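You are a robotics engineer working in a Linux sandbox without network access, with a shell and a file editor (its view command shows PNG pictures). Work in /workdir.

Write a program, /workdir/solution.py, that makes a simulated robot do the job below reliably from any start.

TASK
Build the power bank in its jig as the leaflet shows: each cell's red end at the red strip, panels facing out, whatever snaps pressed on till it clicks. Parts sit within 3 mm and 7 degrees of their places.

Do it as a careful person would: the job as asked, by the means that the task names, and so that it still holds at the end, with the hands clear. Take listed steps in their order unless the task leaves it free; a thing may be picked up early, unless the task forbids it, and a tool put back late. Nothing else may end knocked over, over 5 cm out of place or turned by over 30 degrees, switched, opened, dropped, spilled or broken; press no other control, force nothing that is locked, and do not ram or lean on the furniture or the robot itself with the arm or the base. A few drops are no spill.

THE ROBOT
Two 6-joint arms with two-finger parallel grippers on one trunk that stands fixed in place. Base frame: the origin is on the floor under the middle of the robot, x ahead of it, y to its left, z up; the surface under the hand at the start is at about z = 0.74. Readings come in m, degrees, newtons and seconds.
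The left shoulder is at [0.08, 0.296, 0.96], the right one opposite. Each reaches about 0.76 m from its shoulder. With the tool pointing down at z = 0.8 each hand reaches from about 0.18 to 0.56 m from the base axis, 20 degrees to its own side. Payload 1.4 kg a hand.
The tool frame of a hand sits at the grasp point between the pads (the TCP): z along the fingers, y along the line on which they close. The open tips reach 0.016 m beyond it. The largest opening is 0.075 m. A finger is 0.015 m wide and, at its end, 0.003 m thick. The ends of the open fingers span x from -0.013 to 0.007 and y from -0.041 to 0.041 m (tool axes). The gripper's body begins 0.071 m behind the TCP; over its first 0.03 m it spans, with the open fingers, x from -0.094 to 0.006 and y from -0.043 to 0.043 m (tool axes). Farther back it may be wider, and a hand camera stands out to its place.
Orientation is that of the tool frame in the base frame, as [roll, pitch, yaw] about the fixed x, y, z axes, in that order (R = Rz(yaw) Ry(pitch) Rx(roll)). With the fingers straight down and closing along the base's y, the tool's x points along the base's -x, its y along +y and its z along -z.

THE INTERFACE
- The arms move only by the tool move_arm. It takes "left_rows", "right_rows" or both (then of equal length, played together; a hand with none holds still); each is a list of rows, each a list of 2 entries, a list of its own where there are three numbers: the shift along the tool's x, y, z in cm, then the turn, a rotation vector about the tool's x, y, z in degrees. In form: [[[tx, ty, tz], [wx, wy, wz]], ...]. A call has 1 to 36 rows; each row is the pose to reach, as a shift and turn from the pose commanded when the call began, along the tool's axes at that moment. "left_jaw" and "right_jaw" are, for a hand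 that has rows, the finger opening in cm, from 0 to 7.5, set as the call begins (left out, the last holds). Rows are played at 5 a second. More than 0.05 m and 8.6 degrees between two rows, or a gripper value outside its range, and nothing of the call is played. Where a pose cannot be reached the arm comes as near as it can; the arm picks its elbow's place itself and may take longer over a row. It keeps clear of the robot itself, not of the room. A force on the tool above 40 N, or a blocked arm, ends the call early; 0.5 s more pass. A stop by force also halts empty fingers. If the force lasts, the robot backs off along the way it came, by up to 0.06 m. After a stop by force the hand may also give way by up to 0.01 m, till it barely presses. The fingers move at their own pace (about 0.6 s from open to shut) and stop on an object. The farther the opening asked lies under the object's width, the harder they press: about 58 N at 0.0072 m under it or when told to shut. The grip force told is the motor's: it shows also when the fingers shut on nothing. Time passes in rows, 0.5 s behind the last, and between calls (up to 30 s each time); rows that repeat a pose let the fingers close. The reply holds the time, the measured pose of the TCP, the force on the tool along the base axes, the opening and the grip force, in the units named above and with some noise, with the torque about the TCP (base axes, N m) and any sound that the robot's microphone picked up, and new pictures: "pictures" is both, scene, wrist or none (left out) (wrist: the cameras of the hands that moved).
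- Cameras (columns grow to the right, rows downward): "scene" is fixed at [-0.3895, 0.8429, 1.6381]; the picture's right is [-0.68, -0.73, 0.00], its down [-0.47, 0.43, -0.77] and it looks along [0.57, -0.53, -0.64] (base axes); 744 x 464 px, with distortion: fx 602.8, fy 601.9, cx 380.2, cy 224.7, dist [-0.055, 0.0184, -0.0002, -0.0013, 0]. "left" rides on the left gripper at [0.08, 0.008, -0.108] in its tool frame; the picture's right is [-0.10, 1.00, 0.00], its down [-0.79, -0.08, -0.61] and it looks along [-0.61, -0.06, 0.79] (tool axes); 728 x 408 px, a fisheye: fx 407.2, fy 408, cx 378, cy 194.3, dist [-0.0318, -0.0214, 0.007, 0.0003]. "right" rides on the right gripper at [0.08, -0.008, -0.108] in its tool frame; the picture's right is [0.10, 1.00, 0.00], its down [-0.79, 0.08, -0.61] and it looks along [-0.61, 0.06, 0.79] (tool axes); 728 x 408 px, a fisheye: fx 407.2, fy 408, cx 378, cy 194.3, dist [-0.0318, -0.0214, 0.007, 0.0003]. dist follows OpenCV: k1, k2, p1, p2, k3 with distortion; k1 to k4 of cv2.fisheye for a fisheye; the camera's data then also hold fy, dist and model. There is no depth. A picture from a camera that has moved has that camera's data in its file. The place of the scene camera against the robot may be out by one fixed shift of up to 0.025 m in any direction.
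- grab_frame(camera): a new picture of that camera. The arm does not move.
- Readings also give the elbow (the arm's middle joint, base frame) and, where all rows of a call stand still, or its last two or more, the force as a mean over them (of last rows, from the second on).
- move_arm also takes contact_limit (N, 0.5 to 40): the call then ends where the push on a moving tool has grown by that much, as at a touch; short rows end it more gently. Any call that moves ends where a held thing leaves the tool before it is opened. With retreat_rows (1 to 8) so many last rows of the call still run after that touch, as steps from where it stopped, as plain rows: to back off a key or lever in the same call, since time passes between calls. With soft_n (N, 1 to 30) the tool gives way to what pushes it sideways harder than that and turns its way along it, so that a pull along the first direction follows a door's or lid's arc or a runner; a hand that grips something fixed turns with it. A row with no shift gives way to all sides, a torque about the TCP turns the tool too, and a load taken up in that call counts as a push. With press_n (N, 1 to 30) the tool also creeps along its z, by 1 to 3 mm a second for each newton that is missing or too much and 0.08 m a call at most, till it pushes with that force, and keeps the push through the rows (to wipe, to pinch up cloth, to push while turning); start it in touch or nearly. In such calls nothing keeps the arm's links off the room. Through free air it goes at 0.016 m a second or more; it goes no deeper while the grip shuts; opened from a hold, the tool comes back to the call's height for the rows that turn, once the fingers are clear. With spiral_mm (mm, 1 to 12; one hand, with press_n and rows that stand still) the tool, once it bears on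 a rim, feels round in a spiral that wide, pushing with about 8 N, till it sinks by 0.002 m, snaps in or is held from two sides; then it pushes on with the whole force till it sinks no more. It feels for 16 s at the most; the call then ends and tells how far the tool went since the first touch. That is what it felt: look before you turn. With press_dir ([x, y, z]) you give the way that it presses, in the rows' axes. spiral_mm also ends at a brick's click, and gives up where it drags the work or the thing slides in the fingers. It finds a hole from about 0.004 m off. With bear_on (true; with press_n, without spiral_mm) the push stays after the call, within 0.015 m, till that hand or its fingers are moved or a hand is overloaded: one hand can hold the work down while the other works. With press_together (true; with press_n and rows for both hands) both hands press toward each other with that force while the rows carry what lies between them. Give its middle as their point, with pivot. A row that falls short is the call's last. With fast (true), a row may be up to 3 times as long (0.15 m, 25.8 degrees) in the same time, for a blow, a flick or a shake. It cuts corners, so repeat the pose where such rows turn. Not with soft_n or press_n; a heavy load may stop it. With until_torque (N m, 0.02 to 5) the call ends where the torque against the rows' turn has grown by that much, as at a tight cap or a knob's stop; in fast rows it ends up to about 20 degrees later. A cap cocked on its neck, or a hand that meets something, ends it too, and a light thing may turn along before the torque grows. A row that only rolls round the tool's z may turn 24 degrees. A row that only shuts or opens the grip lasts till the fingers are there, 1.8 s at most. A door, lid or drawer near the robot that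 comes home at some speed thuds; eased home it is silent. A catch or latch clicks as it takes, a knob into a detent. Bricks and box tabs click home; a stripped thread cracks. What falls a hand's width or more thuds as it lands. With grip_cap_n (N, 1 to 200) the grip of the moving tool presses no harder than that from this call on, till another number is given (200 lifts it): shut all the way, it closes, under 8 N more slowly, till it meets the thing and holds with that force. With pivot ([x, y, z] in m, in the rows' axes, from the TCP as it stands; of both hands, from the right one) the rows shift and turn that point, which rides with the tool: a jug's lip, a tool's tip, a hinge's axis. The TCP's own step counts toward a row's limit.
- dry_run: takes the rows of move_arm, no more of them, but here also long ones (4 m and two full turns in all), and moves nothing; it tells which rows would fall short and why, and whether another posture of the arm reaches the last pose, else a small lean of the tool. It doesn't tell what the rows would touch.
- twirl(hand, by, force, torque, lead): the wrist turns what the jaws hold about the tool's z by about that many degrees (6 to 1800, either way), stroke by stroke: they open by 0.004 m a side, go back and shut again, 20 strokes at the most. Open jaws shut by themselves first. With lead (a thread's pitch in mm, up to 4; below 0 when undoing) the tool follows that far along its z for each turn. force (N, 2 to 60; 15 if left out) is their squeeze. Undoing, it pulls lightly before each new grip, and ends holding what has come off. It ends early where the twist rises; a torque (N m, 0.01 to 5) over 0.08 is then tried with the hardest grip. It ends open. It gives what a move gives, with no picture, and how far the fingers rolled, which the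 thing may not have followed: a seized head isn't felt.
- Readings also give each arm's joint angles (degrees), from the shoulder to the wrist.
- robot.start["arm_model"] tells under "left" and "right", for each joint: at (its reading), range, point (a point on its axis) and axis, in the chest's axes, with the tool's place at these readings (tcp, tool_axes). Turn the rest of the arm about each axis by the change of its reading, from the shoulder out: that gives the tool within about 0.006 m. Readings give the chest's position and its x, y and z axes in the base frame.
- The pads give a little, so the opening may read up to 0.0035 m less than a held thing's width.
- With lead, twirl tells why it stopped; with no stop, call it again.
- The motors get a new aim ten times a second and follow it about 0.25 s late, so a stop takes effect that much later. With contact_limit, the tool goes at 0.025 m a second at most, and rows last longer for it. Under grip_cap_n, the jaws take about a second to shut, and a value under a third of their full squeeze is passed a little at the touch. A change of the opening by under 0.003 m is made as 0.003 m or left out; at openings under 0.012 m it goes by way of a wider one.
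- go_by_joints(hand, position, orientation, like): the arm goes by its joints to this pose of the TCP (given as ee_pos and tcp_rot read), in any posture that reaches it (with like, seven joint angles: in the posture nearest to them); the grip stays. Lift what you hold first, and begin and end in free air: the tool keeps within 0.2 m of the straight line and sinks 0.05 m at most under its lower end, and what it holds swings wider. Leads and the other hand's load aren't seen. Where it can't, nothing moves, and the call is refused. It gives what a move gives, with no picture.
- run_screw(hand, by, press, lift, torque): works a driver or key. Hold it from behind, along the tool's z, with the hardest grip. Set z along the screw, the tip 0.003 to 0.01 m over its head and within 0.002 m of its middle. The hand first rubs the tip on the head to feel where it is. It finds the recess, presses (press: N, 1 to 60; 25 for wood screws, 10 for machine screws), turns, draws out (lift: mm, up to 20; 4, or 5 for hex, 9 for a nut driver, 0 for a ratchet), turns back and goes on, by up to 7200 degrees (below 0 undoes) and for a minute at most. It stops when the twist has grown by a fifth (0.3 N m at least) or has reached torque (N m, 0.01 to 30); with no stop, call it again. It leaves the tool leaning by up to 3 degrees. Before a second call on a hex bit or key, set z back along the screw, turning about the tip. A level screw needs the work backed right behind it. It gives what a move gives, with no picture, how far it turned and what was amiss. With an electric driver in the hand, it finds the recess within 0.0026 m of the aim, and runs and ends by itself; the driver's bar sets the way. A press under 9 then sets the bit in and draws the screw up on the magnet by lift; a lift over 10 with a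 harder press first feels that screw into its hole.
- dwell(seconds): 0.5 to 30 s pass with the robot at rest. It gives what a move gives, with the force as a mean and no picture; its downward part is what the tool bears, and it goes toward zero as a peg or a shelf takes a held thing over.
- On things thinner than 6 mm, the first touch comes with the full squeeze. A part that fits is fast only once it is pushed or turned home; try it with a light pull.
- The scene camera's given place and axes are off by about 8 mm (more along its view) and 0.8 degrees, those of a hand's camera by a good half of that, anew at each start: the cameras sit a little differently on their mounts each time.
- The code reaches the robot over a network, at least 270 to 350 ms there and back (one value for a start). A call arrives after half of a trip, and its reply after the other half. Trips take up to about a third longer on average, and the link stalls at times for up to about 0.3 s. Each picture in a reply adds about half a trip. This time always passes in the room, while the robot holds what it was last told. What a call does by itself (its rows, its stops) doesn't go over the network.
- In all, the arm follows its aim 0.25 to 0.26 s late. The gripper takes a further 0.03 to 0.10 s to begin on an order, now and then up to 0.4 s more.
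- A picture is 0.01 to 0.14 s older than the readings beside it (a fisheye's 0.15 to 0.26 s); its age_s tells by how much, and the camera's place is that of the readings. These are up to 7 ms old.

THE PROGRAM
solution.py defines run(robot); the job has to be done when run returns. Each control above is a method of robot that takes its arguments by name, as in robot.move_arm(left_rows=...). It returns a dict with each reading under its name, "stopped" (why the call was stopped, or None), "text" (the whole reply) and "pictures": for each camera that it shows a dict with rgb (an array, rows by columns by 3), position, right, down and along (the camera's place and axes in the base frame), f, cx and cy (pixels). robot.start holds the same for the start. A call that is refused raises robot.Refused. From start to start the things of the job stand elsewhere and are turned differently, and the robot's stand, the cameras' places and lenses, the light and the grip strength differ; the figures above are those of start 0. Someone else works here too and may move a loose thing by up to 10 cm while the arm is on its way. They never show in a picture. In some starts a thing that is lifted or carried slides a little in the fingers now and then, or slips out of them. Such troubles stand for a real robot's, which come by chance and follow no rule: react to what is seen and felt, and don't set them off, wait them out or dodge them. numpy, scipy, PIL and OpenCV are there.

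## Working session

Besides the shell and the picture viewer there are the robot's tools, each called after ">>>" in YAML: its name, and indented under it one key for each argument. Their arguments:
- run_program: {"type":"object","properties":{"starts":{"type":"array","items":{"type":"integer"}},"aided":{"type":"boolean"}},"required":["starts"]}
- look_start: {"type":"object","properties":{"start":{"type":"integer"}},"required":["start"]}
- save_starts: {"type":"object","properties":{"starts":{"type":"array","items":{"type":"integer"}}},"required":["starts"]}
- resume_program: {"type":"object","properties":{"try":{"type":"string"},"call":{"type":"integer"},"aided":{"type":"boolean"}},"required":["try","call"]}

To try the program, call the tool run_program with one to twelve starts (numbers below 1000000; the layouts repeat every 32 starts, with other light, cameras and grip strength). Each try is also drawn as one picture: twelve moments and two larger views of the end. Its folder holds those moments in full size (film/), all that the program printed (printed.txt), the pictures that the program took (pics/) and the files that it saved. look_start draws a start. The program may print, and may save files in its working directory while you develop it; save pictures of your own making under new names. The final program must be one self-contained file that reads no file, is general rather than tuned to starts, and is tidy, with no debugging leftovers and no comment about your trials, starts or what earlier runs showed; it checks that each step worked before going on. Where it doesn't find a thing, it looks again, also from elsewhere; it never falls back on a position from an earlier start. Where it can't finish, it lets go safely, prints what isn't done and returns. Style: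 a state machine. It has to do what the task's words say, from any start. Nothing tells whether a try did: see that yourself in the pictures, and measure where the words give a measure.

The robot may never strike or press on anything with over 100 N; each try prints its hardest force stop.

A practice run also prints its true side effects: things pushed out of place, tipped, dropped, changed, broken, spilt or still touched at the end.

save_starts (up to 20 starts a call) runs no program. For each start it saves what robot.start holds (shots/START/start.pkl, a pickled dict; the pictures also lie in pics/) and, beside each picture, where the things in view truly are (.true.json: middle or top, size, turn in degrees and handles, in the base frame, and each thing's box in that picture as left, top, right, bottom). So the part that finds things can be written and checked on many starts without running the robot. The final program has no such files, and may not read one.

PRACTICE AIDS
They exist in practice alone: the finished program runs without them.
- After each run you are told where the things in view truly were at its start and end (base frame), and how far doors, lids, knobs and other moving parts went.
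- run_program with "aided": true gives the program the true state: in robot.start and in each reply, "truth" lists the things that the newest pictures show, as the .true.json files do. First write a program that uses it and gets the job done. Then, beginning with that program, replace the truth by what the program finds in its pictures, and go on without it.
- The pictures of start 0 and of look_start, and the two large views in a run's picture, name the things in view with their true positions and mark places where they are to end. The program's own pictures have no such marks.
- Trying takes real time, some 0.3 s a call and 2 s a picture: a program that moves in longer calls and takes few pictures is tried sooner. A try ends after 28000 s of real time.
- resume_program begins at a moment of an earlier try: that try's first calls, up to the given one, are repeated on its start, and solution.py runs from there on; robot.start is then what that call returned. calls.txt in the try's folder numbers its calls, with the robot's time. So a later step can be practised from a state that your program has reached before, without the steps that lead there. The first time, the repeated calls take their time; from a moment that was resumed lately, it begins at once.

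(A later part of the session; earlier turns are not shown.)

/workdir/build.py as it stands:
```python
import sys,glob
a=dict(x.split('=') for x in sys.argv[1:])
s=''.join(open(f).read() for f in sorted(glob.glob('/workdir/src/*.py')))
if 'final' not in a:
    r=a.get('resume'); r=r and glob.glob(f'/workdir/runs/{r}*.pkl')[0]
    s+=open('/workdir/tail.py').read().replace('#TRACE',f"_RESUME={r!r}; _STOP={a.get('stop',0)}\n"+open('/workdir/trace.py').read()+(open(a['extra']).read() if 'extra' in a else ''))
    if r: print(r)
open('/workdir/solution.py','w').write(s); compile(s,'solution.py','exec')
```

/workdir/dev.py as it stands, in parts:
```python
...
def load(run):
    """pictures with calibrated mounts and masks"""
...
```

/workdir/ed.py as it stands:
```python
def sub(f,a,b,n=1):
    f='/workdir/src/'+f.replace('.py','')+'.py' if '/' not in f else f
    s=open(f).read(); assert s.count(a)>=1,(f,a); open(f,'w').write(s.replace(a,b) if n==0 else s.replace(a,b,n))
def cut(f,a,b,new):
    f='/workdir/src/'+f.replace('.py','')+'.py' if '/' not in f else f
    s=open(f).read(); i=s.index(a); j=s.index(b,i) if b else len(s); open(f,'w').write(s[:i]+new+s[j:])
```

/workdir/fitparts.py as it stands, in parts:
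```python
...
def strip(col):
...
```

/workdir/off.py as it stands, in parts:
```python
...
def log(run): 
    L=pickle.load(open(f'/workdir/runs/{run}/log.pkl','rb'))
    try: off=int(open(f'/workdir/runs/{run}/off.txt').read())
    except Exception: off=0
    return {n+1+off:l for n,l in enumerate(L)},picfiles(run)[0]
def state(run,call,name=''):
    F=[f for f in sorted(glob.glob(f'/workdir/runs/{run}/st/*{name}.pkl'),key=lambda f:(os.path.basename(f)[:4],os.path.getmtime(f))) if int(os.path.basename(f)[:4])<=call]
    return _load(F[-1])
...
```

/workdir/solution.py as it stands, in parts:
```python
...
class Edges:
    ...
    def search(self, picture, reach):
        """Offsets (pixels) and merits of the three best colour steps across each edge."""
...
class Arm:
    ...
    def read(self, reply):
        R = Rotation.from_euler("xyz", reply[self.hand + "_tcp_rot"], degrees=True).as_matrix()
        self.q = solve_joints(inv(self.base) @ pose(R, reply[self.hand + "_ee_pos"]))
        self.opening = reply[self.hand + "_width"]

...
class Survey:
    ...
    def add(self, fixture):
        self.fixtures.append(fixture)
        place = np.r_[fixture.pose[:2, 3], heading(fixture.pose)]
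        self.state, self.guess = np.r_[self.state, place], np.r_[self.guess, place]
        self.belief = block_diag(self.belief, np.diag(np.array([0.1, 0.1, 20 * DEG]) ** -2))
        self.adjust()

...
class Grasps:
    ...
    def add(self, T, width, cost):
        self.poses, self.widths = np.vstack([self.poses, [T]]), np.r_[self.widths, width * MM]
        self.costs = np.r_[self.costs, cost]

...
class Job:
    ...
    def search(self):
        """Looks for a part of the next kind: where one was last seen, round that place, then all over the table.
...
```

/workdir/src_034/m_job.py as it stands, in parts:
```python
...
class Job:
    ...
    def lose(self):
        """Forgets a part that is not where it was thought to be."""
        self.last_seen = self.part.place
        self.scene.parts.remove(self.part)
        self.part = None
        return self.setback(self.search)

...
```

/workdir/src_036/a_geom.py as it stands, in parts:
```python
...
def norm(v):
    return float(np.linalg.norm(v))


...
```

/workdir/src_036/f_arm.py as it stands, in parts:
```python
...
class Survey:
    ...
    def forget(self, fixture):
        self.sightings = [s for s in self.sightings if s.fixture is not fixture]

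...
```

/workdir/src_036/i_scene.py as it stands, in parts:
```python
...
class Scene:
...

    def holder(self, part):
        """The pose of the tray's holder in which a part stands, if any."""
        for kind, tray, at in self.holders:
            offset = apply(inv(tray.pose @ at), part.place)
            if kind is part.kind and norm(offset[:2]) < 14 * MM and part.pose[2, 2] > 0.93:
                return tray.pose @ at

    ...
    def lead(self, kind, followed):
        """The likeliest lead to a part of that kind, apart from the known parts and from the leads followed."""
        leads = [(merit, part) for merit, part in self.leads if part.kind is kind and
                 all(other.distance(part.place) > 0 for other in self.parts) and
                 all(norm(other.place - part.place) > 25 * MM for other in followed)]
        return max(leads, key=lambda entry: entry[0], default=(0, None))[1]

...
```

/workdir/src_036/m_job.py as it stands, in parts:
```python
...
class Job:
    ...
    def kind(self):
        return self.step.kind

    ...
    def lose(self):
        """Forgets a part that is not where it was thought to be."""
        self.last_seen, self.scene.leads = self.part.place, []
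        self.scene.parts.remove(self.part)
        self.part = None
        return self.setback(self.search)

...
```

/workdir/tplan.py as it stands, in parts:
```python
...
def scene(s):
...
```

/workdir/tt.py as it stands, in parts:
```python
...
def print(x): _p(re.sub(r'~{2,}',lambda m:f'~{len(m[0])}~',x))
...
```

>>> run_program:
  starts: [88,89,90,91,92,93,94,95,66,67,74,81]
  aided: true

```text
start 88: the program ran to its end; ended at 1062 s after 528 calls; force stops 0; side effects: none; picture: runs/036_start88/film.png
truly, at the start (base frame, m): black contact strip middle [0.503, 0.401, 0.757], turned -88.0 degrees; red contact strip middle [0.549, 0.402, 0.757], turned -88.0 degrees; white lamp panel middle [0.443, -0.102, 0.76], turned -91.0 degrees; orange port panel middle [0.442, -0.152, 0.76], turned -91.0 degrees; green circuit board middle [0.441, -0.217, 0.761], turned -91.0 degrees; green cell middle [0.341, 0.581, 0.749], turned 70.0 degrees; green cell middle [0.427, 0.471, 0.758], turned -88.0 degrees; green cell middle [0.429, 0.423, 0.758], turned -88.0 degrees; green cell middle [0.43, 0.375, 0.758], turned -88.0 degrees; green cell middle [0.407, 0.301, 0.758], turned -44.0 degrees; green cell middle [0.259, 0.19, 0.749], turned 44.0 degrees; charge display middle [0.336, -0.094, 0.747], turned -131.0 degrees; yellow cell bar middle [0.516, -0.223, 0.758], turned -91.0 degrees; yellow cell bar middle [0.564, -0.224, 0.758], turned -91.0 degrees; power bank lid middle [0.599, 0.103, 0.762], turned 84.0 degrees; red lamp button middle [0.43, -0.05, 0.75], turned 116.0 degrees
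truly, at the end (base frame, m): white lamp panel middle [0.421, 0.193, 0.761], turned -90.0 degrees; orange port panel middle [0.422, -0.014, 0.761], turned -89.0 degrees; power bank lid middle [0.422, 0.09, 0.782], turned -89.0 degrees; red lamp button middle [0.421, 0.168, 0.783], turned 69.0 degrees; cell board middle [0.483, 0.401, 0.747], turned -88.0 degrees
The power bank is built.

start 89: the program ran to its end; ended at 1031 s after 516 calls; force stops 0; side effects: none; picture: runs/036_start89/film.png
truly, at the start (base frame, m): black contact strip middle [0.483, 0.3, 0.757], turned -90.0 degrees; red contact strip middle [0.529, 0.3, 0.757], turned -90.0 degrees; white lamp panel middle [0.374, -0.18, 0.76], turned -85.0 degrees; orange port panel middle [0.379, -0.23, 0.76], turned -85.0 degrees; green circuit board middle [0.385, -0.294, 0.761], turned -85.0 degrees; green cell middle [0.32, 0.502, 0.749], turned -118.0 degrees; green cell middle [0.389, 0.419, 0.76], turned -63.0 degrees; green cell middle [0.23, 0.249, 0.749], turned -123.0 degrees; green cell middle [0.3, 0.311, 0.749], turned 72.0 degrees; green cell middle [0.409, 0.228, 0.758], turned -90.0 degrees; green cell middle [0.405, 0.145, 0.754], turned -138.0 degrees; charge display middle [0.582, -0.24, 0.747], turned 155.0 degrees; yellow cell bar middle [0.46, -0.292, 0.758], turned -85.0 degrees; yellow cell bar middle [0.508, -0.288, 0.758], turned -85.0 degrees; power bank lid middle [0.587, -0.011, 0.762], turned -66.0 degrees; red lamp button middle [0.274, -0.459, 0.745], turned 166.0 degrees
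truly, at the end (base frame, m): black contact strip middle [0.387, 0.009, 0.758], turned -90.0 degrees; red contact strip middle [0.457, 0.009, 0.758], turned -90.0 degrees; white lamp panel middle [0.422, 0.094, 0.761], turned -90.0 degrees; orange port panel middle [0.422, -0.113, 0.761], turned -90.0 degrees; green circuit board middle [0.422, -0.089, 0.758], turned -90.0 degrees; green cell middle [0.422, -0.047, 0.758], turned -90.0 degrees; green cell middle [0.422, -0.003, 0.758], turned -90.0 degrees; green cell middle [0.422, 0.042, 0.758], turned -90.0 degrees; green cell middle [0.422, 0.064, 0.758], turned -90.0 degrees; green cell middle [0.422, -0.025, 0.758], turned -90.0 degrees; green cell middle [0.422, 0.019, 0.758], turned -90.0 degrees; charge display middle [0.422, -0.08, 0.764], turned -91.0 degrees; yellow cell bar middle [0.406, 0.008, 0.77], turned -90.0 degrees; yellow cell bar middle [0.438, 0.008, 0.77], turned -90.0 degrees; power bank lid middle [0.422, -0.01, 0.782], turned -90.0 degrees; red lamp button middle [0.422, 0.068, 0.783], turned 50.0 degrees
The power bank is built.

start 90: the program ran to its end; ended at 1117 s after 521 calls; force stops 0; side effects: none; picture: runs/036_start90/film.png
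truly, at the start (base frame, m): black contact strip middle [0.596, 0.469, 0.757], turned -111.0 degrees; red contact strip middle [0.639, 0.453, 0.757], turned -111.0 degrees; white lamp panel middle [0.462, -0.089, 0.76], turned -91.0 degrees; orange port panel middle [0.461, -0.139, 0.76], turned -91.0 degrees; green circuit board middle [0.461, -0.204, 0.761], turned -91.0 degrees; green cell middle [0.565, 0.573, 0.757], turned -22.0 degrees; green cell middle [0.241, 0.481, 0.749], turned -22.0 degrees; green cell middle [0.535, 0.518, 0.758], turned -111.0 degrees; green cell middle [0.518, 0.473, 0.758], turned -111.0 degrees; green cell middle [0.475, 0.409, 0.759], turned 18.0 degrees; green cell middle [0.28, 0.252, 0.749], turned 166.0 degrees; charge display middle [0.578, 0.044, 0.747], turned -18.0 degrees; yellow cell bar middle [0.536, -0.21, 0.758], turned -91.0 degrees; yellow cell bar middle [0.584, -0.21, 0.758], turned -91.0 degrees; power bank lid middle [0.684, 0.107, 0.762], turned -80.0 degrees; red lamp button middle [0.337, -0.01, 0.745], turned -52.0 degrees
truly, at the end (base frame, m): orange port panel middle [0.472, 0.036, 0.761], turned -90.0 degrees; power bank lid middle [0.472, 0.139, 0.782], turned -90.0 degrees; red lamp button middle [0.471, 0.217, 0.783], turned 92.0 degrees; cell board middle [0.575, 0.475, 0.747], turned -111.0 degrees
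The power bank is built.

start 91: the program ran to its end; ended at 1102 s after 546 calls; force stops 0; side effects: none; picture: runs/036_start91/film.png
truly, at the start (base frame, m): black contact strip middle [0.534, 0.323, 0.757], turned -95.0 degrees; red contact strip middle [0.58, 0.319, 0.757], turned -95.0 degrees; white lamp panel middle [0.496, -0.223, 0.76], turned -102.0 degrees; orange port panel middle [0.485, -0.272, 0.76], turned -102.0 degrees; green circuit board middle [0.472, -0.336, 0.761], turned -102.0 degrees; green cell middle [0.515, 0.547, 0.749], turned 154.0 degrees; green cell middle [0.438, 0.403, 0.759], turned 113.0 degrees; green cell middle [0.462, 0.353, 0.758], turned -95.0 degrees; green cell middle [0.459, 0.305, 0.758], turned -95.0 degrees; green cell middle [0.258, 0.182, 0.749], turned -8.0 degrees; green cell middle [0.533, 0.1, 0.749], turned 123.0 degrees; charge display middle [0.285, -0.369, 0.747], turned 140.0 degrees; yellow cell bar middle [0.544, -0.357, 0.758], turned -102.0 degrees; yellow cell bar middle [0.591, -0.367, 0.758], turned -102.0 degrees; power bank lid middle [0.612, -0.061, 0.762], turned 92.0 degrees; red lamp button middle [0.49, -0.415, 0.753], turned 136.0 degrees
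truly, at the end (base frame, m): black contact strip middle [0.386, 0.008, 0.758], turned -90.0 degrees; red contact strip middle [0.456, 0.008, 0.758], turned -90.0 degrees; white lamp panel middle [0.422, 0.094, 0.761], turned -90.0 degrees; orange port panel middle [0.421, -0.114, 0.761], turned -90.0 degrees; green cell middle [0.422, 0.042, 0.758], turned -90.0 degrees; green cell middle [0.422, 0.064, 0.758], turned -90.0 degrees; green cell middle [0.421, -0.003, 0.758], turned -90.0 degrees; green cell middle [0.421, -0.025, 0.758], turned -90.0 degrees; green cell middle [0.421, -0.047, 0.758], turned -90.0 degrees; green cell middle [0.421, 0.019, 0.758], turned -90.0 degrees; yellow cell bar middle [0.405, 0.008, 0.77], turned -90.0 degrees; yellow cell bar middle [0.437, 0.008, 0.77], turned 90.0 degrees; power bank lid middle [0.421, -0.01, 0.782], turned -90.0 degrees; red lamp button middle [0.421, 0.068, 0.783], turned -164.0 degrees; kit board middle [0.523, -0.353, 0.748], turned -102.0 degrees; cell board middle [0.514, 0.325, 0.747], turned -95.0 degrees
The power bank is built.

start 92: the program ran to its end; ended at 1060 s after 548 calls; force stops 0; side effects: none; picture: runs/036_start92/film.png
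truly, at the start (base frame, m): black contact strip middle [0.483, 0.45, 0.757], turned -90.0 degrees; red contact strip middle [0.529, 0.45, 0.757], turned -90.0 degrees; white lamp panel middle [0.412, -0.039, 0.76], turned -89.0 degrees; orange port panel middle [0.412, -0.089, 0.76], turned -89.0 degrees; green circuit board middle [0.414, -0.154, 0.761], turned -89.0 degrees; green cell middle [0.47, 0.636, 0.749], turned 88.0 degrees; green cell middle [0.433, 0.574, 0.76], turned 167.0 degrees; green cell middle [0.338, 0.477, 0.753], turned -92.0 degrees; green cell middle [0.429, 0.447, 0.757], turned 67.0 degrees; green cell middle [0.409, 0.378, 0.758], turned -90.0 degrees; green cell middle [0.421, 0.308, 0.757], turned -35.0 degrees; charge display middle [0.504, -0.368, 0.747], turned -74.0 degrees; yellow cell bar middle [0.489, -0.157, 0.758], turned -89.0 degrees; yellow cell bar middle [0.537, -0.157, 0.758], turned -89.0 degrees; power bank lid middle [0.639, 0.218, 0.762], turned -85.0 degrees; red lamp button middle [0.333, -0.22, 0.745], turned -97.0 degrees
truly, at the end (base frame, m): white lamp panel middle [0.421, 0.243, 0.761], turned -89.0 degrees; power bank lid middle [0.422, 0.139, 0.782], turned -90.0 degrees; red lamp button middle [0.421, 0.218, 0.785], turned -145.0 degrees; cell board middle [0.463, 0.45, 0.747], turned -90.0 degrees
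The power bank is built.

start 93: the program ran to its end; ended at 1117 s after 553 calls; force stops 0; side effects: none; picture: runs/036_start93/film.png
truly, at the start (base frame, m): black contact strip middle [0.54, 0.333, 0.757], turned -72.0 degrees; red contact strip middle [0.584, 0.348, 0.757], turned -72.0 degrees; white lamp panel middle [0.413, -0.193, 0.76], turned -77.0 degrees; orange port panel middle [0.424, -0.242, 0.76], turned -77.0 degrees; green circuit board middle [0.439, -0.305, 0.761], turned -77.0 degrees; green cell middle [0.433, 0.425, 0.758], turned -72.0 degrees; green cell middle [0.303, 0.383, 0.749], turned -2.0 degrees; green cell middle [0.463, 0.333, 0.758], turned -72.0 degrees; green cell middle [0.478, 0.288, 0.758], turned -72.0 degrees; green cell middle [0.243, 0.147, 0.749], turned -95.0 degrees; green cell middle [0.432, 0.19, 0.749], turned 77.0 degrees; charge display middle [0.254, -0.047, 0.747], turned 87.0 degrees; yellow cell bar middle [0.513, -0.293, 0.758], turned -77.0 degrees; yellow cell bar middle [0.56, -0.282, 0.758], turned -77.0 degrees; power bank lid middle [0.548, -0.004, 0.762], turned -91.0 degrees; red lamp button middle [0.279, -0.132, 0.745], turned 62.0 degrees
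truly, at the end (base frame, m): black contact strip middle [0.387, 0.007, 0.758], turned -89.0 degrees; red contact strip middle [0.457, 0.007, 0.758], turned 91.0 degrees; white lamp panel middle [0.421, 0.093, 0.761], turned -90.0 degrees; orange port panel middle [0.423, -0.114, 0.761], turned -89.0 degrees; green circuit board middle [0.422, -0.091, 0.758], turned -89.0 degrees; green cell middle [0.422, -0.026, 0.758], turned -89.0 degrees; green cell middle [0.422, -0.048, 0.758], turned -89.0 degrees; green cell middle [0.422, -0.004, 0.758], turned -89.0 degrees; green cell middle [0.421, 0.063, 0.758], turned -90.0 degrees; charge display middle [0.422, -0.082, 0.764], turned 90.0 degrees; yellow cell bar middle [0.406, 0.007, 0.77], turned -90.0 degrees; power bank lid middle [0.422, -0.011, 0.782], turned -89.0 degrees; red lamp button middle [0.421, 0.067, 0.783], turned -106.0 degrees; kit board middle [0.493, -0.298, 0.748], turned -77.0 degrees; cell board middle [0.521, 0.327, 0.747], turned -72.0 degrees
The power bank is built.

start 94: the program ran to its end; ended at 1086 s after 524 calls; force stops 0; side effects: none; picture: runs/036_start94/film.png
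truly, at the start (base frame, m): black contact strip middle [0.5, 0.42, 0.757], turned -89.0 degrees; red contact strip middle [0.546, 0.42, 0.757], turned -89.0 degrees; white lamp panel middle [0.349, -0.12, 0.76], turned -105.0 degrees; orange port panel middle [0.336, -0.169, 0.76], turned -105.0 degrees; green circuit board middle [0.319, -0.231, 0.761], turned -105.0 degrees; green cell middle [0.495, 0.626, 0.749], turned 68.0 degrees; green cell middle [0.426, 0.491, 0.758], turned -89.0 degrees; green cell middle [0.334, 0.476, 0.749], turned 34.0 degrees; green cell middle [0.24, 0.259, 0.749], turned 7.0 degrees; green cell middle [0.427, 0.347, 0.758], turned -89.0 degrees; green cell middle [0.461, 0.23, 0.749], turned 65.0 degrees; charge display middle [0.463, -0.339, 0.747], turned 163.0 degrees; yellow cell bar middle [0.391, -0.256, 0.758], turned -105.0 degrees; yellow cell bar middle [0.437, -0.268, 0.758], turned -105.0 degrees; power bank lid middle [0.603, 0.076, 0.762], turned 85.0 degrees; red lamp button middle [0.526, -0.27, 0.745], turned -62.0 degrees
truly, at the end (base frame, m): orange port panel middle [0.422, -0.014, 0.761], turned -90.0 degrees; power bank lid middle [0.422, 0.09, 0.782], turned -90.0 degrees; cell board middle [0.48, 0.42, 0.747], turned -89.0 degrees; kit board middle [0.37, -0.25, 0.748], turned -105.0 degrees
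The power bank is built.

start 95: the program ran to its end; ended at 1276 s after 620 calls; force stops 0; side effects: none; picture: runs/036_start95/film.png
truly, at the start (base frame, m): black contact strip middle [0.594, 0.335, 0.757], turned -93.0 degrees; red contact strip middle [0.64, 0.333, 0.757], turned -93.0 degrees; white lamp panel middle [0.473, -0.139, 0.76], turned -102.0 degrees; orange port panel middle [0.463, -0.188, 0.76], turned -102.0 degrees; green circuit board middle [0.45, -0.252, 0.761], turned -102.0 degrees; green cell middle [0.613, 0.579, 0.749], turned 82.0 degrees; green cell middle [0.37, 0.466, 0.749], turned 144.0 degrees; green cell middle [0.514, 0.385, 0.757], turned 87.0 degrees; green cell middle [0.507, 0.341, 0.757], turned 110.0 degrees; green cell middle [0.533, 0.276, 0.761], turned 76.0 degrees; green cell middle [0.325, 0.24, 0.749], turned -144.0 degrees; charge display middle [0.664, -0.203, 0.747], turned 51.0 degrees; yellow cell bar middle [0.522, -0.272, 0.758], turned -102.0 degrees; yellow cell bar middle [0.569, -0.282, 0.758], turned -102.0 degrees; power bank lid middle [0.653, 0.035, 0.762], turned -87.0 degrees; red lamp button middle [0.46, -0.211, 0.753], turned 171.0 degrees
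truly, at the end (base frame, m): orange port panel middle [0.521, -0.063, 0.761], turned -90.0 degrees; power bank lid middle [0.522, 0.04, 0.782], turned -91.0 degrees; red lamp button middle [0.522, 0.118, 0.783], turned -103.0 degrees; kit board middle [0.5, -0.266, 0.748], turned -102.0 degrees
The power bank is built.

start 66: the program ran to its end; ended at 1169 s after 582 calls; force stops 0; side effects: none; picture: runs/036_start66/film.png
truly, at the start (base frame, m): black contact strip middle [0.54, 0.352, 0.757], turned -91.0 degrees; red contact strip middle [0.586, 0.351, 0.757], turned -91.0 degrees; white lamp panel middle [0.537, -0.148, 0.76], turned -105.0 degrees; orange port panel middle [0.524, -0.196, 0.76], turned -105.0 degrees; green circuit board middle [0.506, -0.259, 0.761], turned -105.0 degrees; green cell middle [0.494, 0.558, 0.749], turned 0.0 degrees; green cell middle [0.265, 0.402, 0.749], turned 97.0 degrees; green cell middle [0.358, 0.4, 0.749], turned 162.0 degrees; green cell middle [0.49, 0.35, 0.757], turned -122.0 degrees; green cell middle [0.329, 0.306, 0.749], turned 125.0 degrees; green cell middle [0.421, 0.172, 0.749], turned -92.0 degrees; charge display middle [0.543, -0.408, 0.755], turned -7.0 degrees; yellow cell bar middle [0.578, -0.283, 0.758], turned -105.0 degrees; yellow cell bar middle [0.624, -0.296, 0.758], turned -105.0 degrees; power bank lid middle [0.598, 0.048, 0.762], turned -86.0 degrees; red lamp button middle [0.655, -0.328, 0.747], turned 75.0 degrees
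truly, at the end (base frame, m): white lamp panel middle [0.472, 0.144, 0.761], turned -90.0 degrees; orange port panel middle [0.472, -0.063, 0.761], turned -90.0 degrees; power bank lid middle [0.472, 0.04, 0.782], turned -90.0 degrees; red lamp button middle [0.471, 0.118, 0.785], turned 10.0 degrees; cell board middle [0.52, 0.352, 0.747], turned -91.0 degrees
The power bank is built.

start 67: the program ran to its end; ended at 1318 s after 605 calls; force stops 0; side effects: none; picture: runs/036_start67/film.png
truly, at the start (base frame, m): black contact strip middle [0.483, 0.3, 0.757], turned -90.0 degrees; red contact strip middle [0.529, 0.3, 0.757], turned -90.0 degrees; white lamp panel middle [0.448, -0.23, 0.76], turned -96.0 degrees; orange port panel middle [0.443, -0.28, 0.76], turned -96.0 degrees; green circuit board middle [0.436, -0.344, 0.761], turned -96.0 degrees; green cell middle [0.35, 0.509, 0.749], turned -149.0 degrees; green cell middle [0.306, 0.373, 0.749], turned 71.0 degrees; green cell middle [0.409, 0.324, 0.758], turned -90.0 degrees; green cell middle [0.364, 0.251, 0.756], turned -100.0 degrees; green cell middle [0.409, 0.228, 0.758], turned -90.0 degrees; green cell middle [0.433, 0.177, 0.76], turned 136.0 degrees; charge display middle [0.301, -0.354, 0.747], turned 71.0 degrees; yellow cell bar middle [0.51, -0.357, 0.758], turned -96.0 degrees; yellow cell bar middle [0.558, -0.362, 0.758], turned -96.0 degrees; power bank lid middle [0.591, -0.005, 0.762], turned -90.0 degrees; red lamp button middle [0.53, -0.159, 0.745], turned -11.0 degrees
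truly, at the end (base frame, m): white lamp panel middle [0.423, 0.093, 0.761], turned -90.0 degrees; orange port panel middle [0.423, -0.115, 0.761], turned -90.0 degrees; power bank lid middle [0.423, -0.011, 0.782], turned -90.0 degrees; red lamp button middle [0.422, 0.067, 0.783], turned -131.0 degrees; kit board middle [0.489, -0.355, 0.748], turned -96.0 degrees; cell board middle [0.463, 0.3, 0.747], turned -90.0 degrees
The power bank is built.

start 74: the program ran to its end; ended at 1026 s after 508 calls; force stops 0; side effects: none; picture: runs/036_start74/film.png
truly, at the start (base frame, m): black contact strip middle [0.599, 0.318, 0.757], turned -80.0 degrees; red contact strip middle [0.644, 0.326, 0.757], turned -80.0 degrees; white lamp panel middle [0.501, -0.203, 0.76], turned -89.0 degrees; orange port panel middle [0.502, -0.253, 0.76], turned -89.0 degrees; green circuit board middle [0.504, -0.318, 0.761], turned -89.0 degrees; green cell middle [0.471, 0.419, 0.758], turned -101.0 degrees; green cell middle [0.513, 0.376, 0.758], turned -80.0 degrees; green cell middle [0.359, 0.295, 0.749], turned 29.0 degrees; green cell middle [0.53, 0.281, 0.758], turned -80.0 degrees; green cell middle [0.268, 0.085, 0.749], turned 79.0 degrees; green cell middle [0.587, 0.197, 0.757], turned -156.0 degrees; charge display middle [0.47, -0.401, 0.755], turned 26.0 degrees; yellow cell bar middle [0.579, -0.322, 0.758], turned -89.0 degrees; yellow cell bar middle [0.627, -0.321, 0.758], turned -89.0 degrees; power bank lid middle [0.623, -0.042, 0.762], turned 87.0 degrees; red lamp button middle [0.592, -0.53, 0.745], turned -7.0 degrees
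truly, at the end (base frame, m): white lamp panel middle [0.471, 0.092, 0.761], turned -90.0 degrees; orange port panel middle [0.471, -0.115, 0.761], turned -90.0 degrees; power bank lid middle [0.471, -0.011, 0.782], turned -90.0 degrees; red lamp button middle [0.471, 0.067, 0.783], turned 28.0 degrees; kit board middle [0.558, -0.322, 0.748], turned -89.0 degrees
The power bank is built.

start 81: the program ran to its end; ended at 1028 s after 546 calls; force stops 0; side effects: none; picture: runs/036_start81/film.png
truly, at the start (base frame, m): black contact strip middle [0.533, 0.3, 0.757], turned -90.0 degrees; red contact strip middle [0.579, 0.3, 0.757], turned -90.0 degrees; white lamp panel middle [0.472, -0.193, 0.76], turned -90.0 degrees; orange port panel middle [0.472, -0.243, 0.76], turned -90.0 degrees; green circuit board middle [0.472, -0.308, 0.761], turned -90.0 degrees; green cell middle [0.383, 0.512, 0.749], turned 155.0 degrees; green cell middle [0.292, 0.265, 0.749], turned 33.0 degrees; green cell middle [0.449, 0.343, 0.757], turned -89.0 degrees; green cell middle [0.362, 0.322, 0.749], turned -43.0 degrees; green cell middle [0.459, 0.228, 0.758], turned -90.0 degrees; green cell middle [0.446, 0.132, 0.752], turned -119.0 degrees; charge display middle [0.337, -0.338, 0.747], turned -177.0 degrees; yellow cell bar middle [0.547, -0.314, 0.758], turned -90.0 degrees; yellow cell bar middle [0.595, -0.314, 0.758], turned -90.0 degrees; power bank lid middle [0.625, -0.034, 0.762], turned 88.0 degrees; red lamp button middle [0.294, -0.25, 0.745], turned 168.0 degrees
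truly, at the end (base frame, m): black contact strip middle [0.437, 0.008, 0.758], turned -90.0 degrees; red contact strip middle [0.507, 0.008, 0.758], turned -90.0 degrees; white lamp panel middle [0.471, 0.094, 0.761], turned -90.0 degrees; orange port panel middle [0.471, -0.114, 0.761], turned -90.0 degrees; green cell middle [0.472, 0.064, 0.758], turned -90.0 degrees; green cell middle [0.472, 0.042, 0.758], turned -90.0 degrees; green cell middle [0.472, -0.003, 0.758], turned -90.0 degrees; green cell middle [0.472, -0.047, 0.758], turned -90.0 degrees; green cell middle [0.472, -0.025, 0.758], turned -90.0 degrees; green cell middle [0.472, 0.019, 0.758], turned -90.0 degrees; yellow cell bar middle [0.488, 0.008, 0.77], turned -89.0 degrees; power bank lid middle [0.472, -0.01, 0.782], turned -89.0 degrees; red lamp button middle [0.471, 0.068, 0.785], turned 120.0 degrees; kit board middle [0.526, -0.314, 0.748], turned -90.0 degrees; cell board middle [0.513, 0.3, 0.747], turned -90.0 degrees
The power bank is built.
```

```bash
cd /workdir; for s in 92 66 81 94; do echo == $s; python3 tt.py 036_start$s | tail -4 | cut -c1-330; done; grep -n -A14 "PLAN button" runs/036_start92/trace.txt | tail -3 | cut -c1-200; tail -22 runs/036_start92/trace.txt | cut -c1-200
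```

```text
== 92
[481] ** search -> plan setbacks 2.0
[483]lid l c0.8 r-15 p-7: m? m? -0.6,0.7,1.0/-0.7 ~-1.7,0.7,0.8/-0.8 IN s SNAP done t=973
[507]button l c1.9 r0 p28: 4.7,2.4,5.4 ~9~-0.9,-3.0,3.0/3.0 IN ~2~s done t=1041
SNAP button 
== 66
[465]bar r c1.6 r-10 p28: -0.8,4.3,1.9/1.0 ~6~0.4,1.6,-1.1/-1.5 IN s SNAP done t=951
[493]lid l c1.5 r-5 p-21: m? m? -0.5,0.9,1.6/-0.9 ~-1.5,0.7,0.0/-1.7 IN s SNAP done t=1006
[520]button r c9.5 D r0 p36: [537]button r c6.1 D r0 p28: [555]button l c0.6 r0 p0: 3.2,-0.5,3.1 ~2.2,-2.1,0.9/0.9 IN s done t=1153
SNAP button 
== 81
[428]bar r c1.0 r-10 p21: -1.3,5.2,3.3/2.3 ~16~2.3,-0.1,0.5/0.0 IN s SNAP done t=856
[467]lid r c5.2 D r20 p-13: [486]lid r c0.3 r0 p14: m? m? 0.9,1.3,-0.1/0.6 ~1.0,1.0,-0.3/0.0 IN s SNAP done t=944
[516]button r c1.5 r0 p21: 2.8,-1.3,5.5 ~2~2.4,1.4,2.6/2.6 IN s done t=1008
SNAP button 
== 94
[433]bar r c1.0 r0 p21: -1.2,3.7,4.6/3.6 ~6~2.0,0.8,0.9/-0.4 IN s SNAP done t=924
[460]lid l c0.7 r-15 p0: m? m? -1.7,0.0,1.0/0.0 ~-1.2,-1.5,0.7/0.5 IN s SNAP done t=990
[493]button r c2.0 r0 p28: 4.1,-0.5,5.5 ~5~0.6,-0.7,1.9/1.9 IN s done t=1066
SNAP button 
501-[521]     fit housing 0.40 n568 d 1.9 0.8 -1.6 -0.5 -0.4 -0.2
502-[521]   measure True 2.1 -0.1 23.8 -0.4 -1.0 0.4 true 424 219 805 y-145 t2 (est 423.3 217.9 804.8)
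503-[524]   settle -0.5 -0.2 0.2 bias 1.0 -1.2 -1.1
[525]     fit housing 0.30 n610 d 1.9 0.6 -1.4 -0.5 -0.4 -0.3
[525]   measure True 0.5 -0.3 11.1 0.3 -0.1 0.2 true 423 217 793 y-145 t1 (est 422.8 216.3 792.3)
[526]   hop 4.5 0.0 -> 4.7 2.4 5.4 0.0 ends 5.4 5.4 F [-0.6, 0.5, 4.8]
[527]   rub 4.7 2.4 0.0 0.0 -> 3.9 2.2 6.0 0.1 ends 6.0 6.0 F [2.0, 0.1, 2.8]
[528]   rub 3.8 3.0 0.0 0.5 -> 3.9 2.4 6.0 -0.1 ends 6.0 6.0 F [6.5, -0.1, 2.5]
[529]   rub 3.1 -3.0 -0.0 -0.5 -> 3.7 -1.0 5.9 -0.1 ends 5.9 5.9 F [-2.7, 0.4, 1.4]
[530]   rub 2.4 3.0 -0.0 0.5 -> 2.6 0.1 5.8 0.1 ends 5.8 5.8 F [-1.4, 0.3, 3.6]
[531]   rub 1.7 -3.0 -0.1 -0.7 -> 1.9 -2.4 5.9 -0.1 ends 5.9 5.9 F [-0.9, -0.9, 3.1]
[532]   rub 1.0 3.0 -0.0 0.8 -> 2.6 0.6 6.1 -0.0 ends 6.1 6.1 F [4.0, 0.0, 3.7]
[533]   rub 0.3 -3.0 -0.1 -0.7 -> 1.3 -1.7 6.0 -0.0 ends 6.0 6.0 F [-2.0, -0.1, 2.7]
[534]   rub -0.4 3.0 -0.2 1.0 -> 0.1 1.8 6.6 0.1 ends 6.6 6.6 F [2.4, -0.6, 0.3]
[535]   rub -1.1 -3.0 -0.1 -0.8 -> -0.9 -3.0 3.0 -0.3 ends 3.0 3.0 F [-5.5, 0.4, 0.5]
[535]   rubbed True
[536]   rub -0.9 -3.0 -0.0 -0.7 -> -0.9 -2.7 2.6 -0.4 ends 2.6 2.6 F [-1.8, 0.4, 3.3]
[537]   rub -0.9 -2.7 0.0 0.7 -> -0.6 -1.4 2.6 -0.3 ends 2.6 2.6 F [4.5, -0.9, 3.2]
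[539]    !! heard: snap
[539]   grip 25.8 -> 25.8 F 0.0
[540] END release button done t=1041
[542]     fit housing 0.45 n362 d -0.0 1.2 -1.0 0.1 0.3 0.0
[544]   settle -0.5 0.4 -0.5 bias -0.9 0.9 -1.7
[546]   press True left p0
[547] END tap button done t=1054
```

```bash
cd /workdir && for r in runs/036_*; do echo "== ${r:5} $(grep -c 'SNAP\|snap\|click' $r/trace.txt)"; grep '\*\*' $r/trace.txt | cut -c1-110; done
```

```text
== 036_start66 11
== 036_start67 11
[146] ** inspect -> search setbacks 1.0 
[148] ** search -> plan setbacks 1.0 
[275] ** tap -> check setbacks 1.0 true 422 41 758 y-90 t63 (est 420.0 40.2 758.0)
[318] ** plan -> search setbacks 1.0 true 423 -90 758 y-90 t0 (est 420.2 -91.1 758.0)
[346] ** search -> plan setbacks 1.0 true 423 -90 758 y-90 t0 (est 420.3 -91.1 758.0)
[370] ** insert -> bring setbacks 2.0 true 423 -83 765 y90 t1 (est 421.2 -83.8 770.7)
[379] ** insert -> bring setbacks 3.0 true 423 -83 765 y90 t1 (est 421.1 -83.2 771.6)
[492] ** insert -> bring setbacks 1.0 true 439 8 772 y-90 t0 (est 437.0 7.3 780.5)
[505] ** insert -> bring setbacks 2.0 true 439 8 772 y-90 t0 (est 438.1 7.1 782.3)
== 036_start74 11
== 036_start81 11
== 036_start88 11
[92] ** take -> plan setbacks 1.0 true 280 635 749 y68 t43 (est 343.3 583.1 749.3)
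[180] ** inspect -> search setbacks 1.0 
[182] ** search -> plan setbacks 1.0 
[409] ** HALTED stopped in row 8 (right hand): the arm was blocked (hand on something outside); the commanded 
[409] ** insert -> bring setbacks 1.0 true 406 109 771 y-90 t0 (est 404.0 109.5 781.1)
== 036_start89 11
[282] ** plan -> search setbacks 1.0 true 421 -90 758 y-90 t0 (est 420.4 -90.7 758.0)
[284] ** search -> plan setbacks 1.0 true 421 -90 758 y-90 t0 (est 420.3 -90.7 758.0)
[370] ** insert -> bring setbacks 1.0 true 406 8 772 y-90 t0 (est 405.5 7.6 779.2)
[382] ** insert -> bring setbacks 2.0 true 407 8 772 y-90 t0 (est 405.2 7.1 780.2)
[446] ** take -> put_aside setbacks 0.5 true 570 -21 795 y-66 t1 (est 585.7 -12.8 761.3)
[446] ** put_aside -> put_down setbacks 0.5 true 570 -21 795 y-66 t1 (est 585.7 -12.8 761.3)
[480] ** inspect -> search setbacks 1.0 
[482] ** search -> plan setbacks 1.0 
== 036_start90 11
[301] ** plan -> search setbacks 1.0 true 472 59 758 y-90 t0 (est 470.2 59.3 758.0)
[304] ** search -> plan setbacks 1.0 true 472 59 758 y-90 t0 (est 470.1 59.3 758.0)
[446] ** take -> put_aside setbacks 0.5 true 656 108 787 y-81 t1 (est 681.6 108.1 761.3)
[446] ** put_aside -> put_down setbacks 0.5 true 656 108 787 y-81 t1 (est 681.6 108.1 761.3)
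== 036_start91 11
[165] ** HALTED stopped in row 1 (left hand): the held thing left the tool; the commanded pose is now the meas
[166] ** recover -> search setbacks 2.0 
[170] ** search -> plan setbacks 2.0 
== 036_start92 11
[325] ** plan -> search setbacks 1.0 true 423 59 758 y-90 t0 (est 420.1 58.9 758.0)
[327] ** search -> plan setbacks 1.0 true 423 59 758 y-90 t0 (est 420.4 58.8 758.0)
[476] ** HALTED stopped in row 1 (left hand): the held thing left the tool; the commanded pose is now the meas
[477] ** recover -> search setbacks 2.0 
[481] ** search -> plan setbacks 2.0 
== 036_start93 11
[139] ** take -> plan setbacks 1.0 true 232 241 749 y-7 t83 (est 240.3 147.8 749.2)
[189] ** inspect -> search setbacks 1.0 
[192] ** HALTED a pose is out of reach
[196] ** search -> plan setbacks 1.0 
[325] ** plan -> search setbacks 1.0 true 424 -90 758 y-89 t0 (est 422.3 -91.1 758.0)
[336] ** search -> plan setbacks 1.0 true 424 -90 758 y-89 t0 (est 422.6 -90.8 758.0)
[443] ** insert -> bring setbacks 1.0 true 405 7 772 y-89 t0 (est 406.9 9.6 779.0)
== 036_start94 11
[190] ** inspect -> search setbacks 1.0 
[192] ** search -> plan setbacks 1.0 
== 036_start95 11
[186] ** HALTED stopped in row 8 (left hand): the held thing left the tool; the commanded pose is now the meas
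[187] ** HALTED stopped in row 1 (left hand): the held thing left the tool; the commanded pose is now the meas
[188] ** recover -> search setbacks 3.0 
[192] ** search -> plan setbacks 3.0 
[204] ** HALTED stopped in row 7 (left hand): the held thing left the tool; the commanded pose is now the meas
[205] ** recover -> search setbacks 5.0 
[209] ** search -> plan setbacks 5.0 
[390] ** plan -> search setbacks 1.0 true 523 -41 758 y-90 t0 (est 520.7 -40.9 758.0)
[398] ** search -> plan setbacks 1.0 true 523 -41 758 y-90 t0 (est 520.8 -40.9 758.0)
[549] ** take -> put_aside setbacks 0.5 true 630 39 792 y-86 t1 (est 651.7 33.4 761.5)
[549] ** put_aside -> put_down setbacks 0.5 true 630 39 792 y-86 t1 (est 651.7 33.4 761.5)
```

```bash
cd /workdir && cat > verify.py <<'E'
# aided runs: last true pose of each inner part near its seat, against the lid's final place
import sys,glob,pickle,numpy as np
S={'red contact strip':[(-18,34.8,17.6)],'black contact strip':[(-18,-34.8,17.6)],'green cell':[(-18+(i-2.5)*22.17,0,18) for i in range(6)],'green circuit board':[(80,0,18)],'charge display':[(71,0,24.3)],'white lamp panel':[(-103.4,0,21.4)],'orange port panel':[(103.4,0,21.4)],'yellow cell bar':[(-18,16,30.2),(-18,-16,30.2)],'power bank lid':[(0,0,41.6)],'red lamp button':[(-78.2,0,43.1)]}
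for d in sorted(sum([glob.glob('runs/'+a) for a in sys.argv[1:]],[])):
    L=pickle.load(open(d+'/log.pkl','rb')); T=[t for _,_,r in L for t in r.get('truth') or []]
    lid=[t for t in T if 'lid' in t['name']][-1]; c=np.array(lid['centre']); out=[]; worst=0
    for n,seats in S.items():
        for x,y,z in seats:
            p=np.array([c[0]+y/1e3,c[1]-x/1e3,.74+z/1e3]); near=[t for t in T if t['name']==n and np.linalg.norm((np.array(t['centre'])-p)[:2])<.01]
            if not near: out.append(n+' unseen'); continue
            t=near[-1]; e=np.linalg.norm(np.array(t['centre'])-p)*1e3; m=180 if n.split()[-1] in('strip','bar','display') else 360
            a=0 if 'button' in n else abs((t['yaw']+90+m/2)%m-m/2); tl=0 if 'cell' in n and 'bar' not in n else t['tilt']
            worst=max(worst,e)
            if e>3 or a>5 or tl>5: out.append(f"{n} {e:.1f}mm yaw{t['yaw']} tilt{t['tilt']}")
    print(d[5:],f'worst {worst:.1f}',out)
E
python3 verify.py '036_*'; cat > t1.py <<'E'
from off import *
for run,n in ('036_start67',318),('036_start93',325),('036_start95',390):
    j=state(run,n,'search'); L,P=log(run)
    tr=[t for c in L for t in L[c][2].get('truth') or [] if 'display' in t['name']][0]; print(run,tr['centre'])
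    print('  before',[(round(m,2),V(p.place*1e3,0)) for m,p in j.scene.leads if p.kind.name=='display'])
    k=[int(os.path.basename(f)[:4]) for f in sorted(glob.glob(f'runs/{run}/st/*_plan.pkl')) if int(os.path.basename(f)[:4])>n][0]
    j=state(run,k,'plan'); print('  after',[(round(m,2),V(p.place*1e3,0)) for m,p in j.scene.leads if p.kind.name=='display'],V(j.scene.parts[-1].place*1e3,0))
E
python3 t1.py
```

```text
036_start66 worst 2.2 ['green cell 1.2mm yaw90.0 tilt131']
036_start67 worst 1.6 ['green cell 1.0mm yaw91.0 tilt153']
036_start74 worst 1.1 []
036_start81 worst 2.2 []
036_start88 worst 1.1 []
036_start89 worst 1.1 []
036_start90 worst 1.2 ['green cell 1.2mm yaw90.0 tilt99']
036_start91 worst 1.2 []
036_start92 worst 2.3 ['green cell 0.9mm yaw90.0 tilt97']
036_start93 worst 1.2 []
036_start94 worst 2.2 []
036_start95 worst 1.4 ['green cell 0.3mm yaw90.0 tilt135']
036_start67 [0.301, -0.354, 0.747]
  before []
  after [(np.float64(0.47), '298 -354 750')] 299 -354 747
036_start93 [0.254, -0.047, 0.747]
  before []
  after [(np.float64(0.36), '635 -267 747'), (np.float64(0.34), '634 -266 748')] 254 -48 747
036_start95 [0.664, -0.203, 0.747]
  before []
  after [(np.float64(0.42), '652 -189 753')] 663 -204 747
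```

```bash
cd /workdir && cat > e1.py <<'E'
from ed import *
sub('m_job','''        self.last_seen, self.scene.leads = self.part.place, []
        self.scene.parts.remove(self.part)
''','''        self.last_seen = self.part.place
        self.scene.forget(self.part)
''')
sub('i_scene','''    def holder(self, part):''','''    def forget(self, part):
        self.parts.remove(part)
        self.leads = [(merit, lead) for merit, lead in self.leads if lead.kind is not part.kind]

    def holder(self, part):''')
sub('/workdir/verify.py',"a=0 if 'button' in n else abs((t['yaw']+90+m/2)%m-m/2)","a=0 if 'button' in n else abs((t['yaw']+90+m/2+180*(t['tilt']>90))%m-m/2)")
E
python3 e1.py; python3 verify.py '036_*' | grep -v '\[\]'; for s in 89 90 95; do grep -A13 "PLAN lid" runs/036_start$s/trace.txt | cut -c1-170 | grep -v "fit \|settle"| head -9; python3 tt.py 036_start$s | grep "lid" | cut -c1-250; done
```

```text
[431] PLAN lid right c1.5 final r-20 p7 at 1 0 23 open 28.5 t=841 0s
[433]   reexamine 0.69 0.47 d -2.3 2.2 -1.9 0.1 -0.0 -0.4 
[433]   reexamine 0.70 0.47 d -2.5 2.2 -2.0 0.1 -0.1 -0.4 
[433] inspect lid right c1.6 final r-20 p7 at 1 0 23 open 28.5 true 587 -11 762 y-66 t0 (est 585.7 -12.8 761.3) 1s
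[443]   grip 0.0 -> 16.2 F 59.2
[446] ** take -> put_aside setbacks 0.5 true 570 -21 795 y-66 t1 (est 585.7 -12.8 761.3)
[446] ** put_aside -> put_down setbacks 0.5 true 570 -21 795 y-66 t1 (est 585.7 -12.8 761.3)
[451]   grip 27.9 -> 27.9 F 0.1
[452] PLAN lid right c2.6 final r-4 p-7 at -1 0 23 open 28.5 t=884 0s
s SNAP bar [433]lid r c1.6 r-20 p7: [446] ** take -> put_aside setbacks 0.5 true 570 -21 795 y-66 t1 
[454]lid r c2.5 r-5 p-7: m? m? 0.3,0.6,1.9/0.6 ~-0.4,-0.8,1.0/0.4 IN s SNAP done t=931
[435] PLAN lid left c3.9 final r-30 p-12 at -3 0 23 open 28.5 t=904 0s
[438]   reexamine 0.68 0.63 d 2.7 2.8 -2.7 -0.1 0.1 0.1 
[438]   reexamine 0.69 0.63 d 2.7 2.8 -2.8 -0.1 0.1 0.1 
[438] inspect lid left c4.0 final r-30 p-12 at -13 0 23 open 28.5 true 684 107 762 y-80 t0 (est 681.6 108.1 761.3) 2s
[444]   grip 0.0 -> 17.1 F 55.6
[446] ** take -> put_aside setbacks 0.5 true 656 108 787 y-81 t1 (est 681.6 108.1 761.3)
[446] ** put_aside -> put_down setbacks 0.5 true 656 108 787 y-81 t1 (est 681.6 108.1 761.3)
[451]   grip 29.1 -> 29.1 F 0.0
[452] PLAN lid left c0.0 final r-1 p-1 at 0 0 22 open 28.5 t=954 0s
[438]lid l c4.0 r-30 p-12: [446] ** take -> put_aside setbacks 0.5 true 656 108 787 y-81 t1 
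[455]lid l c0.0 r0 p0: m? m? -0.8,1.2,1.2/1.9 ~0.1,0.5,0.6/1.7 IN s SNAP done t=1011
[532] PLAN lid left c3.6 final r-25 p-19 at -14 0 23 open 28.5 t=1081 0s
[535]   reexamine 0.71 0.64 d 4.6 0.8 -1.4 0.0 -0.3 -0.2 
[535]   reexamine 0.72 0.64 d 4.7 0.8 -1.4 0.0 -0.3 -0.2 
[535] inspect lid left c3.8 final r-25 p-19 at -14 0 23 open 28.5 true 653 35 762 y-87 t0 (est 651.7 33.4 761.5) 1s
[547]   grip 0.0 -> 16.8 F 55.2
[549] ** take -> put_aside setbacks 0.5 true 630 39 792 y-86 t1 (est 651.7 33.4 761.5)
[549] ** put_aside -> put_down setbacks 0.5 true 630 39 792 y-86 t1 (est 651.7 33.4 761.5)
[553]   grip 28.8 -> 28.7 F 0.0
[554] PLAN lid left c2.6 final r1 p-7 at -11 0 23 open 28.5 t=1128 0s
[535]lid l c3.8 r-25 p-19: [549] ** take -> put_aside setbacks 0.5 true 630 39 792 y-86 t1 
[556]lid l c2.6 r0 p-7: m? m? 0.5,-0.1,6.6 ~3~-1.3,0.1,1.0/0.8 IN s SNAP done t=1174
```

```bash
cd /workdir && python3 build.py final=1 && cat > lint.py <<'E'
import ast,re,collections
s=open('solution.py').read(); t=ast.parse(s); L=s.split('\n')
print(len(L),'lines; longest',max(map(len,L)),'; over 130:',sum(len(l)>130 for l in L))
W=collections.Counter(re.findall(r'\w+',s)); D=set()
for n in ast.walk(t):
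    if isinstance(n,(ast.FunctionDef,ast.ClassDef)): D.add(n.name)
    if isinstance(n,ast.Name) and isinstance(n.ctx,ast.Store): D.add(n.id)
    if isinstance(n,ast.Attribute) and isinstance(n.ctx,ast.Store): D.add(n.attr)
    if isinstance(n,ast.alias): D.add(n.asname or n.name)
print('used once:',[d for d in D if W[d]<2])
for f in ast.walk(t):
    if isinstance(f,ast.FunctionDef):
        st={n.id for n in ast.walk(f) if isinstance(n,ast.Name) and isinstance(n.ctx,ast.Store)}|{a.arg for a in f.args.args}
        ld={n.id for n in ast.walk(f) if isinstance(n,ast.Name) and isinstance(n.ctx,ast.Load)}
        u=st-ld-{'_','self'}
        if u: print('unused in',f.name,u)
print([l.strip() for l in L if re.search(r'\bopen\(|pickle|truth|print\(|trial|start \d',l)])
E
python3 lint.py; head -12 solution.py
```

```text
2608 lines; longest 138 ; over 130: 6
used once: []
['trials = []', 'trials.append((match.mean() - 0.002 * motion @ information @ motion, motion))', 'trials.sort(key=lambda trial: -trial[0])', 'for vote, motion in trials:', 'if fresh and len(tried) < rivals and vote > trials[0][0] - 0.12:', 'trials = np.c_[points[rng.integers(0, len(points), len(yaws)), :2] - np.c_[turned.real, turned.imag], yaws]', 'flat = (probes[:, 0] + 1j * probes[:, 1]) * np.exp(1j * trials[:, 2:]) + trials[:, :1] + 1j * trials[:, 1:2]', 'best = trials[np.argsort(-votes)[:30]]', 'trials = np.vstack([best, np.repeat(best, 10, 0) + rng.normal(size=(300, 3)) * sizes])', 'print("Not done: " + ", ".join(left) if left else "The power bank is built.")']
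from contextlib import suppress
from dataclasses import dataclass
from itertools import product

import cv2
import numpy as np
from scipy.linalg import block_diag
from scipy.spatial import ConvexHull
from scipy.spatial.transform import Rotation

MM = 0.001
DEG = np.pi / 180
```

```bash
cd /workdir && awk 'length>130 {print FILENAME": "FNR": "$0}' src/*.py
```

```text
src/f_arm.py: 109:         self.weight = np.linalg.inv(8 * fit.cov + view.arm_doubt(fit.T, 0.7, 0.2) + along_ray(fit.T, 12 * norm(fit.T[:3, 3]) ** 2))
src/g_parts.py: 133:     return Kind("cell", cell_shape(), ["green"], grasps, [(x, 0, 18) for x in BAYS[::-1]], guides, flips=[HALF_TURN], axle=Y, levels=0)
src/g_parts.py: 139:     return Kind("circuit board", board_shape(), ["green"], grasps, [(80, 0, 18)], Guides(4.3, 4.3, 3.3, 0.6, 0, (0, 3), (2.5, -2.5, 3)),
src/g_parts.py: 158:     return Kind("lid", lid_shape(), ["blue"], grasps, [(0, 0, LID_SEAT)], Guides(13.5, 5, 4.5, 3.5, 1.5, (3, 0), (0, 2.5, -2.5), "held"),
src/i_scene.py: 214:             self.parts = [other for other in self.parts if other is part or other.seat is not None or other.distance(part.place) > 0]
src/i_scene.py: 253:             part.cov = carried(spread(2, 5 if kind.axle is None else [12, 12, 4]), inv(rest)) + along_ray(inv(view.camera) @ part.pose, 9)
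```

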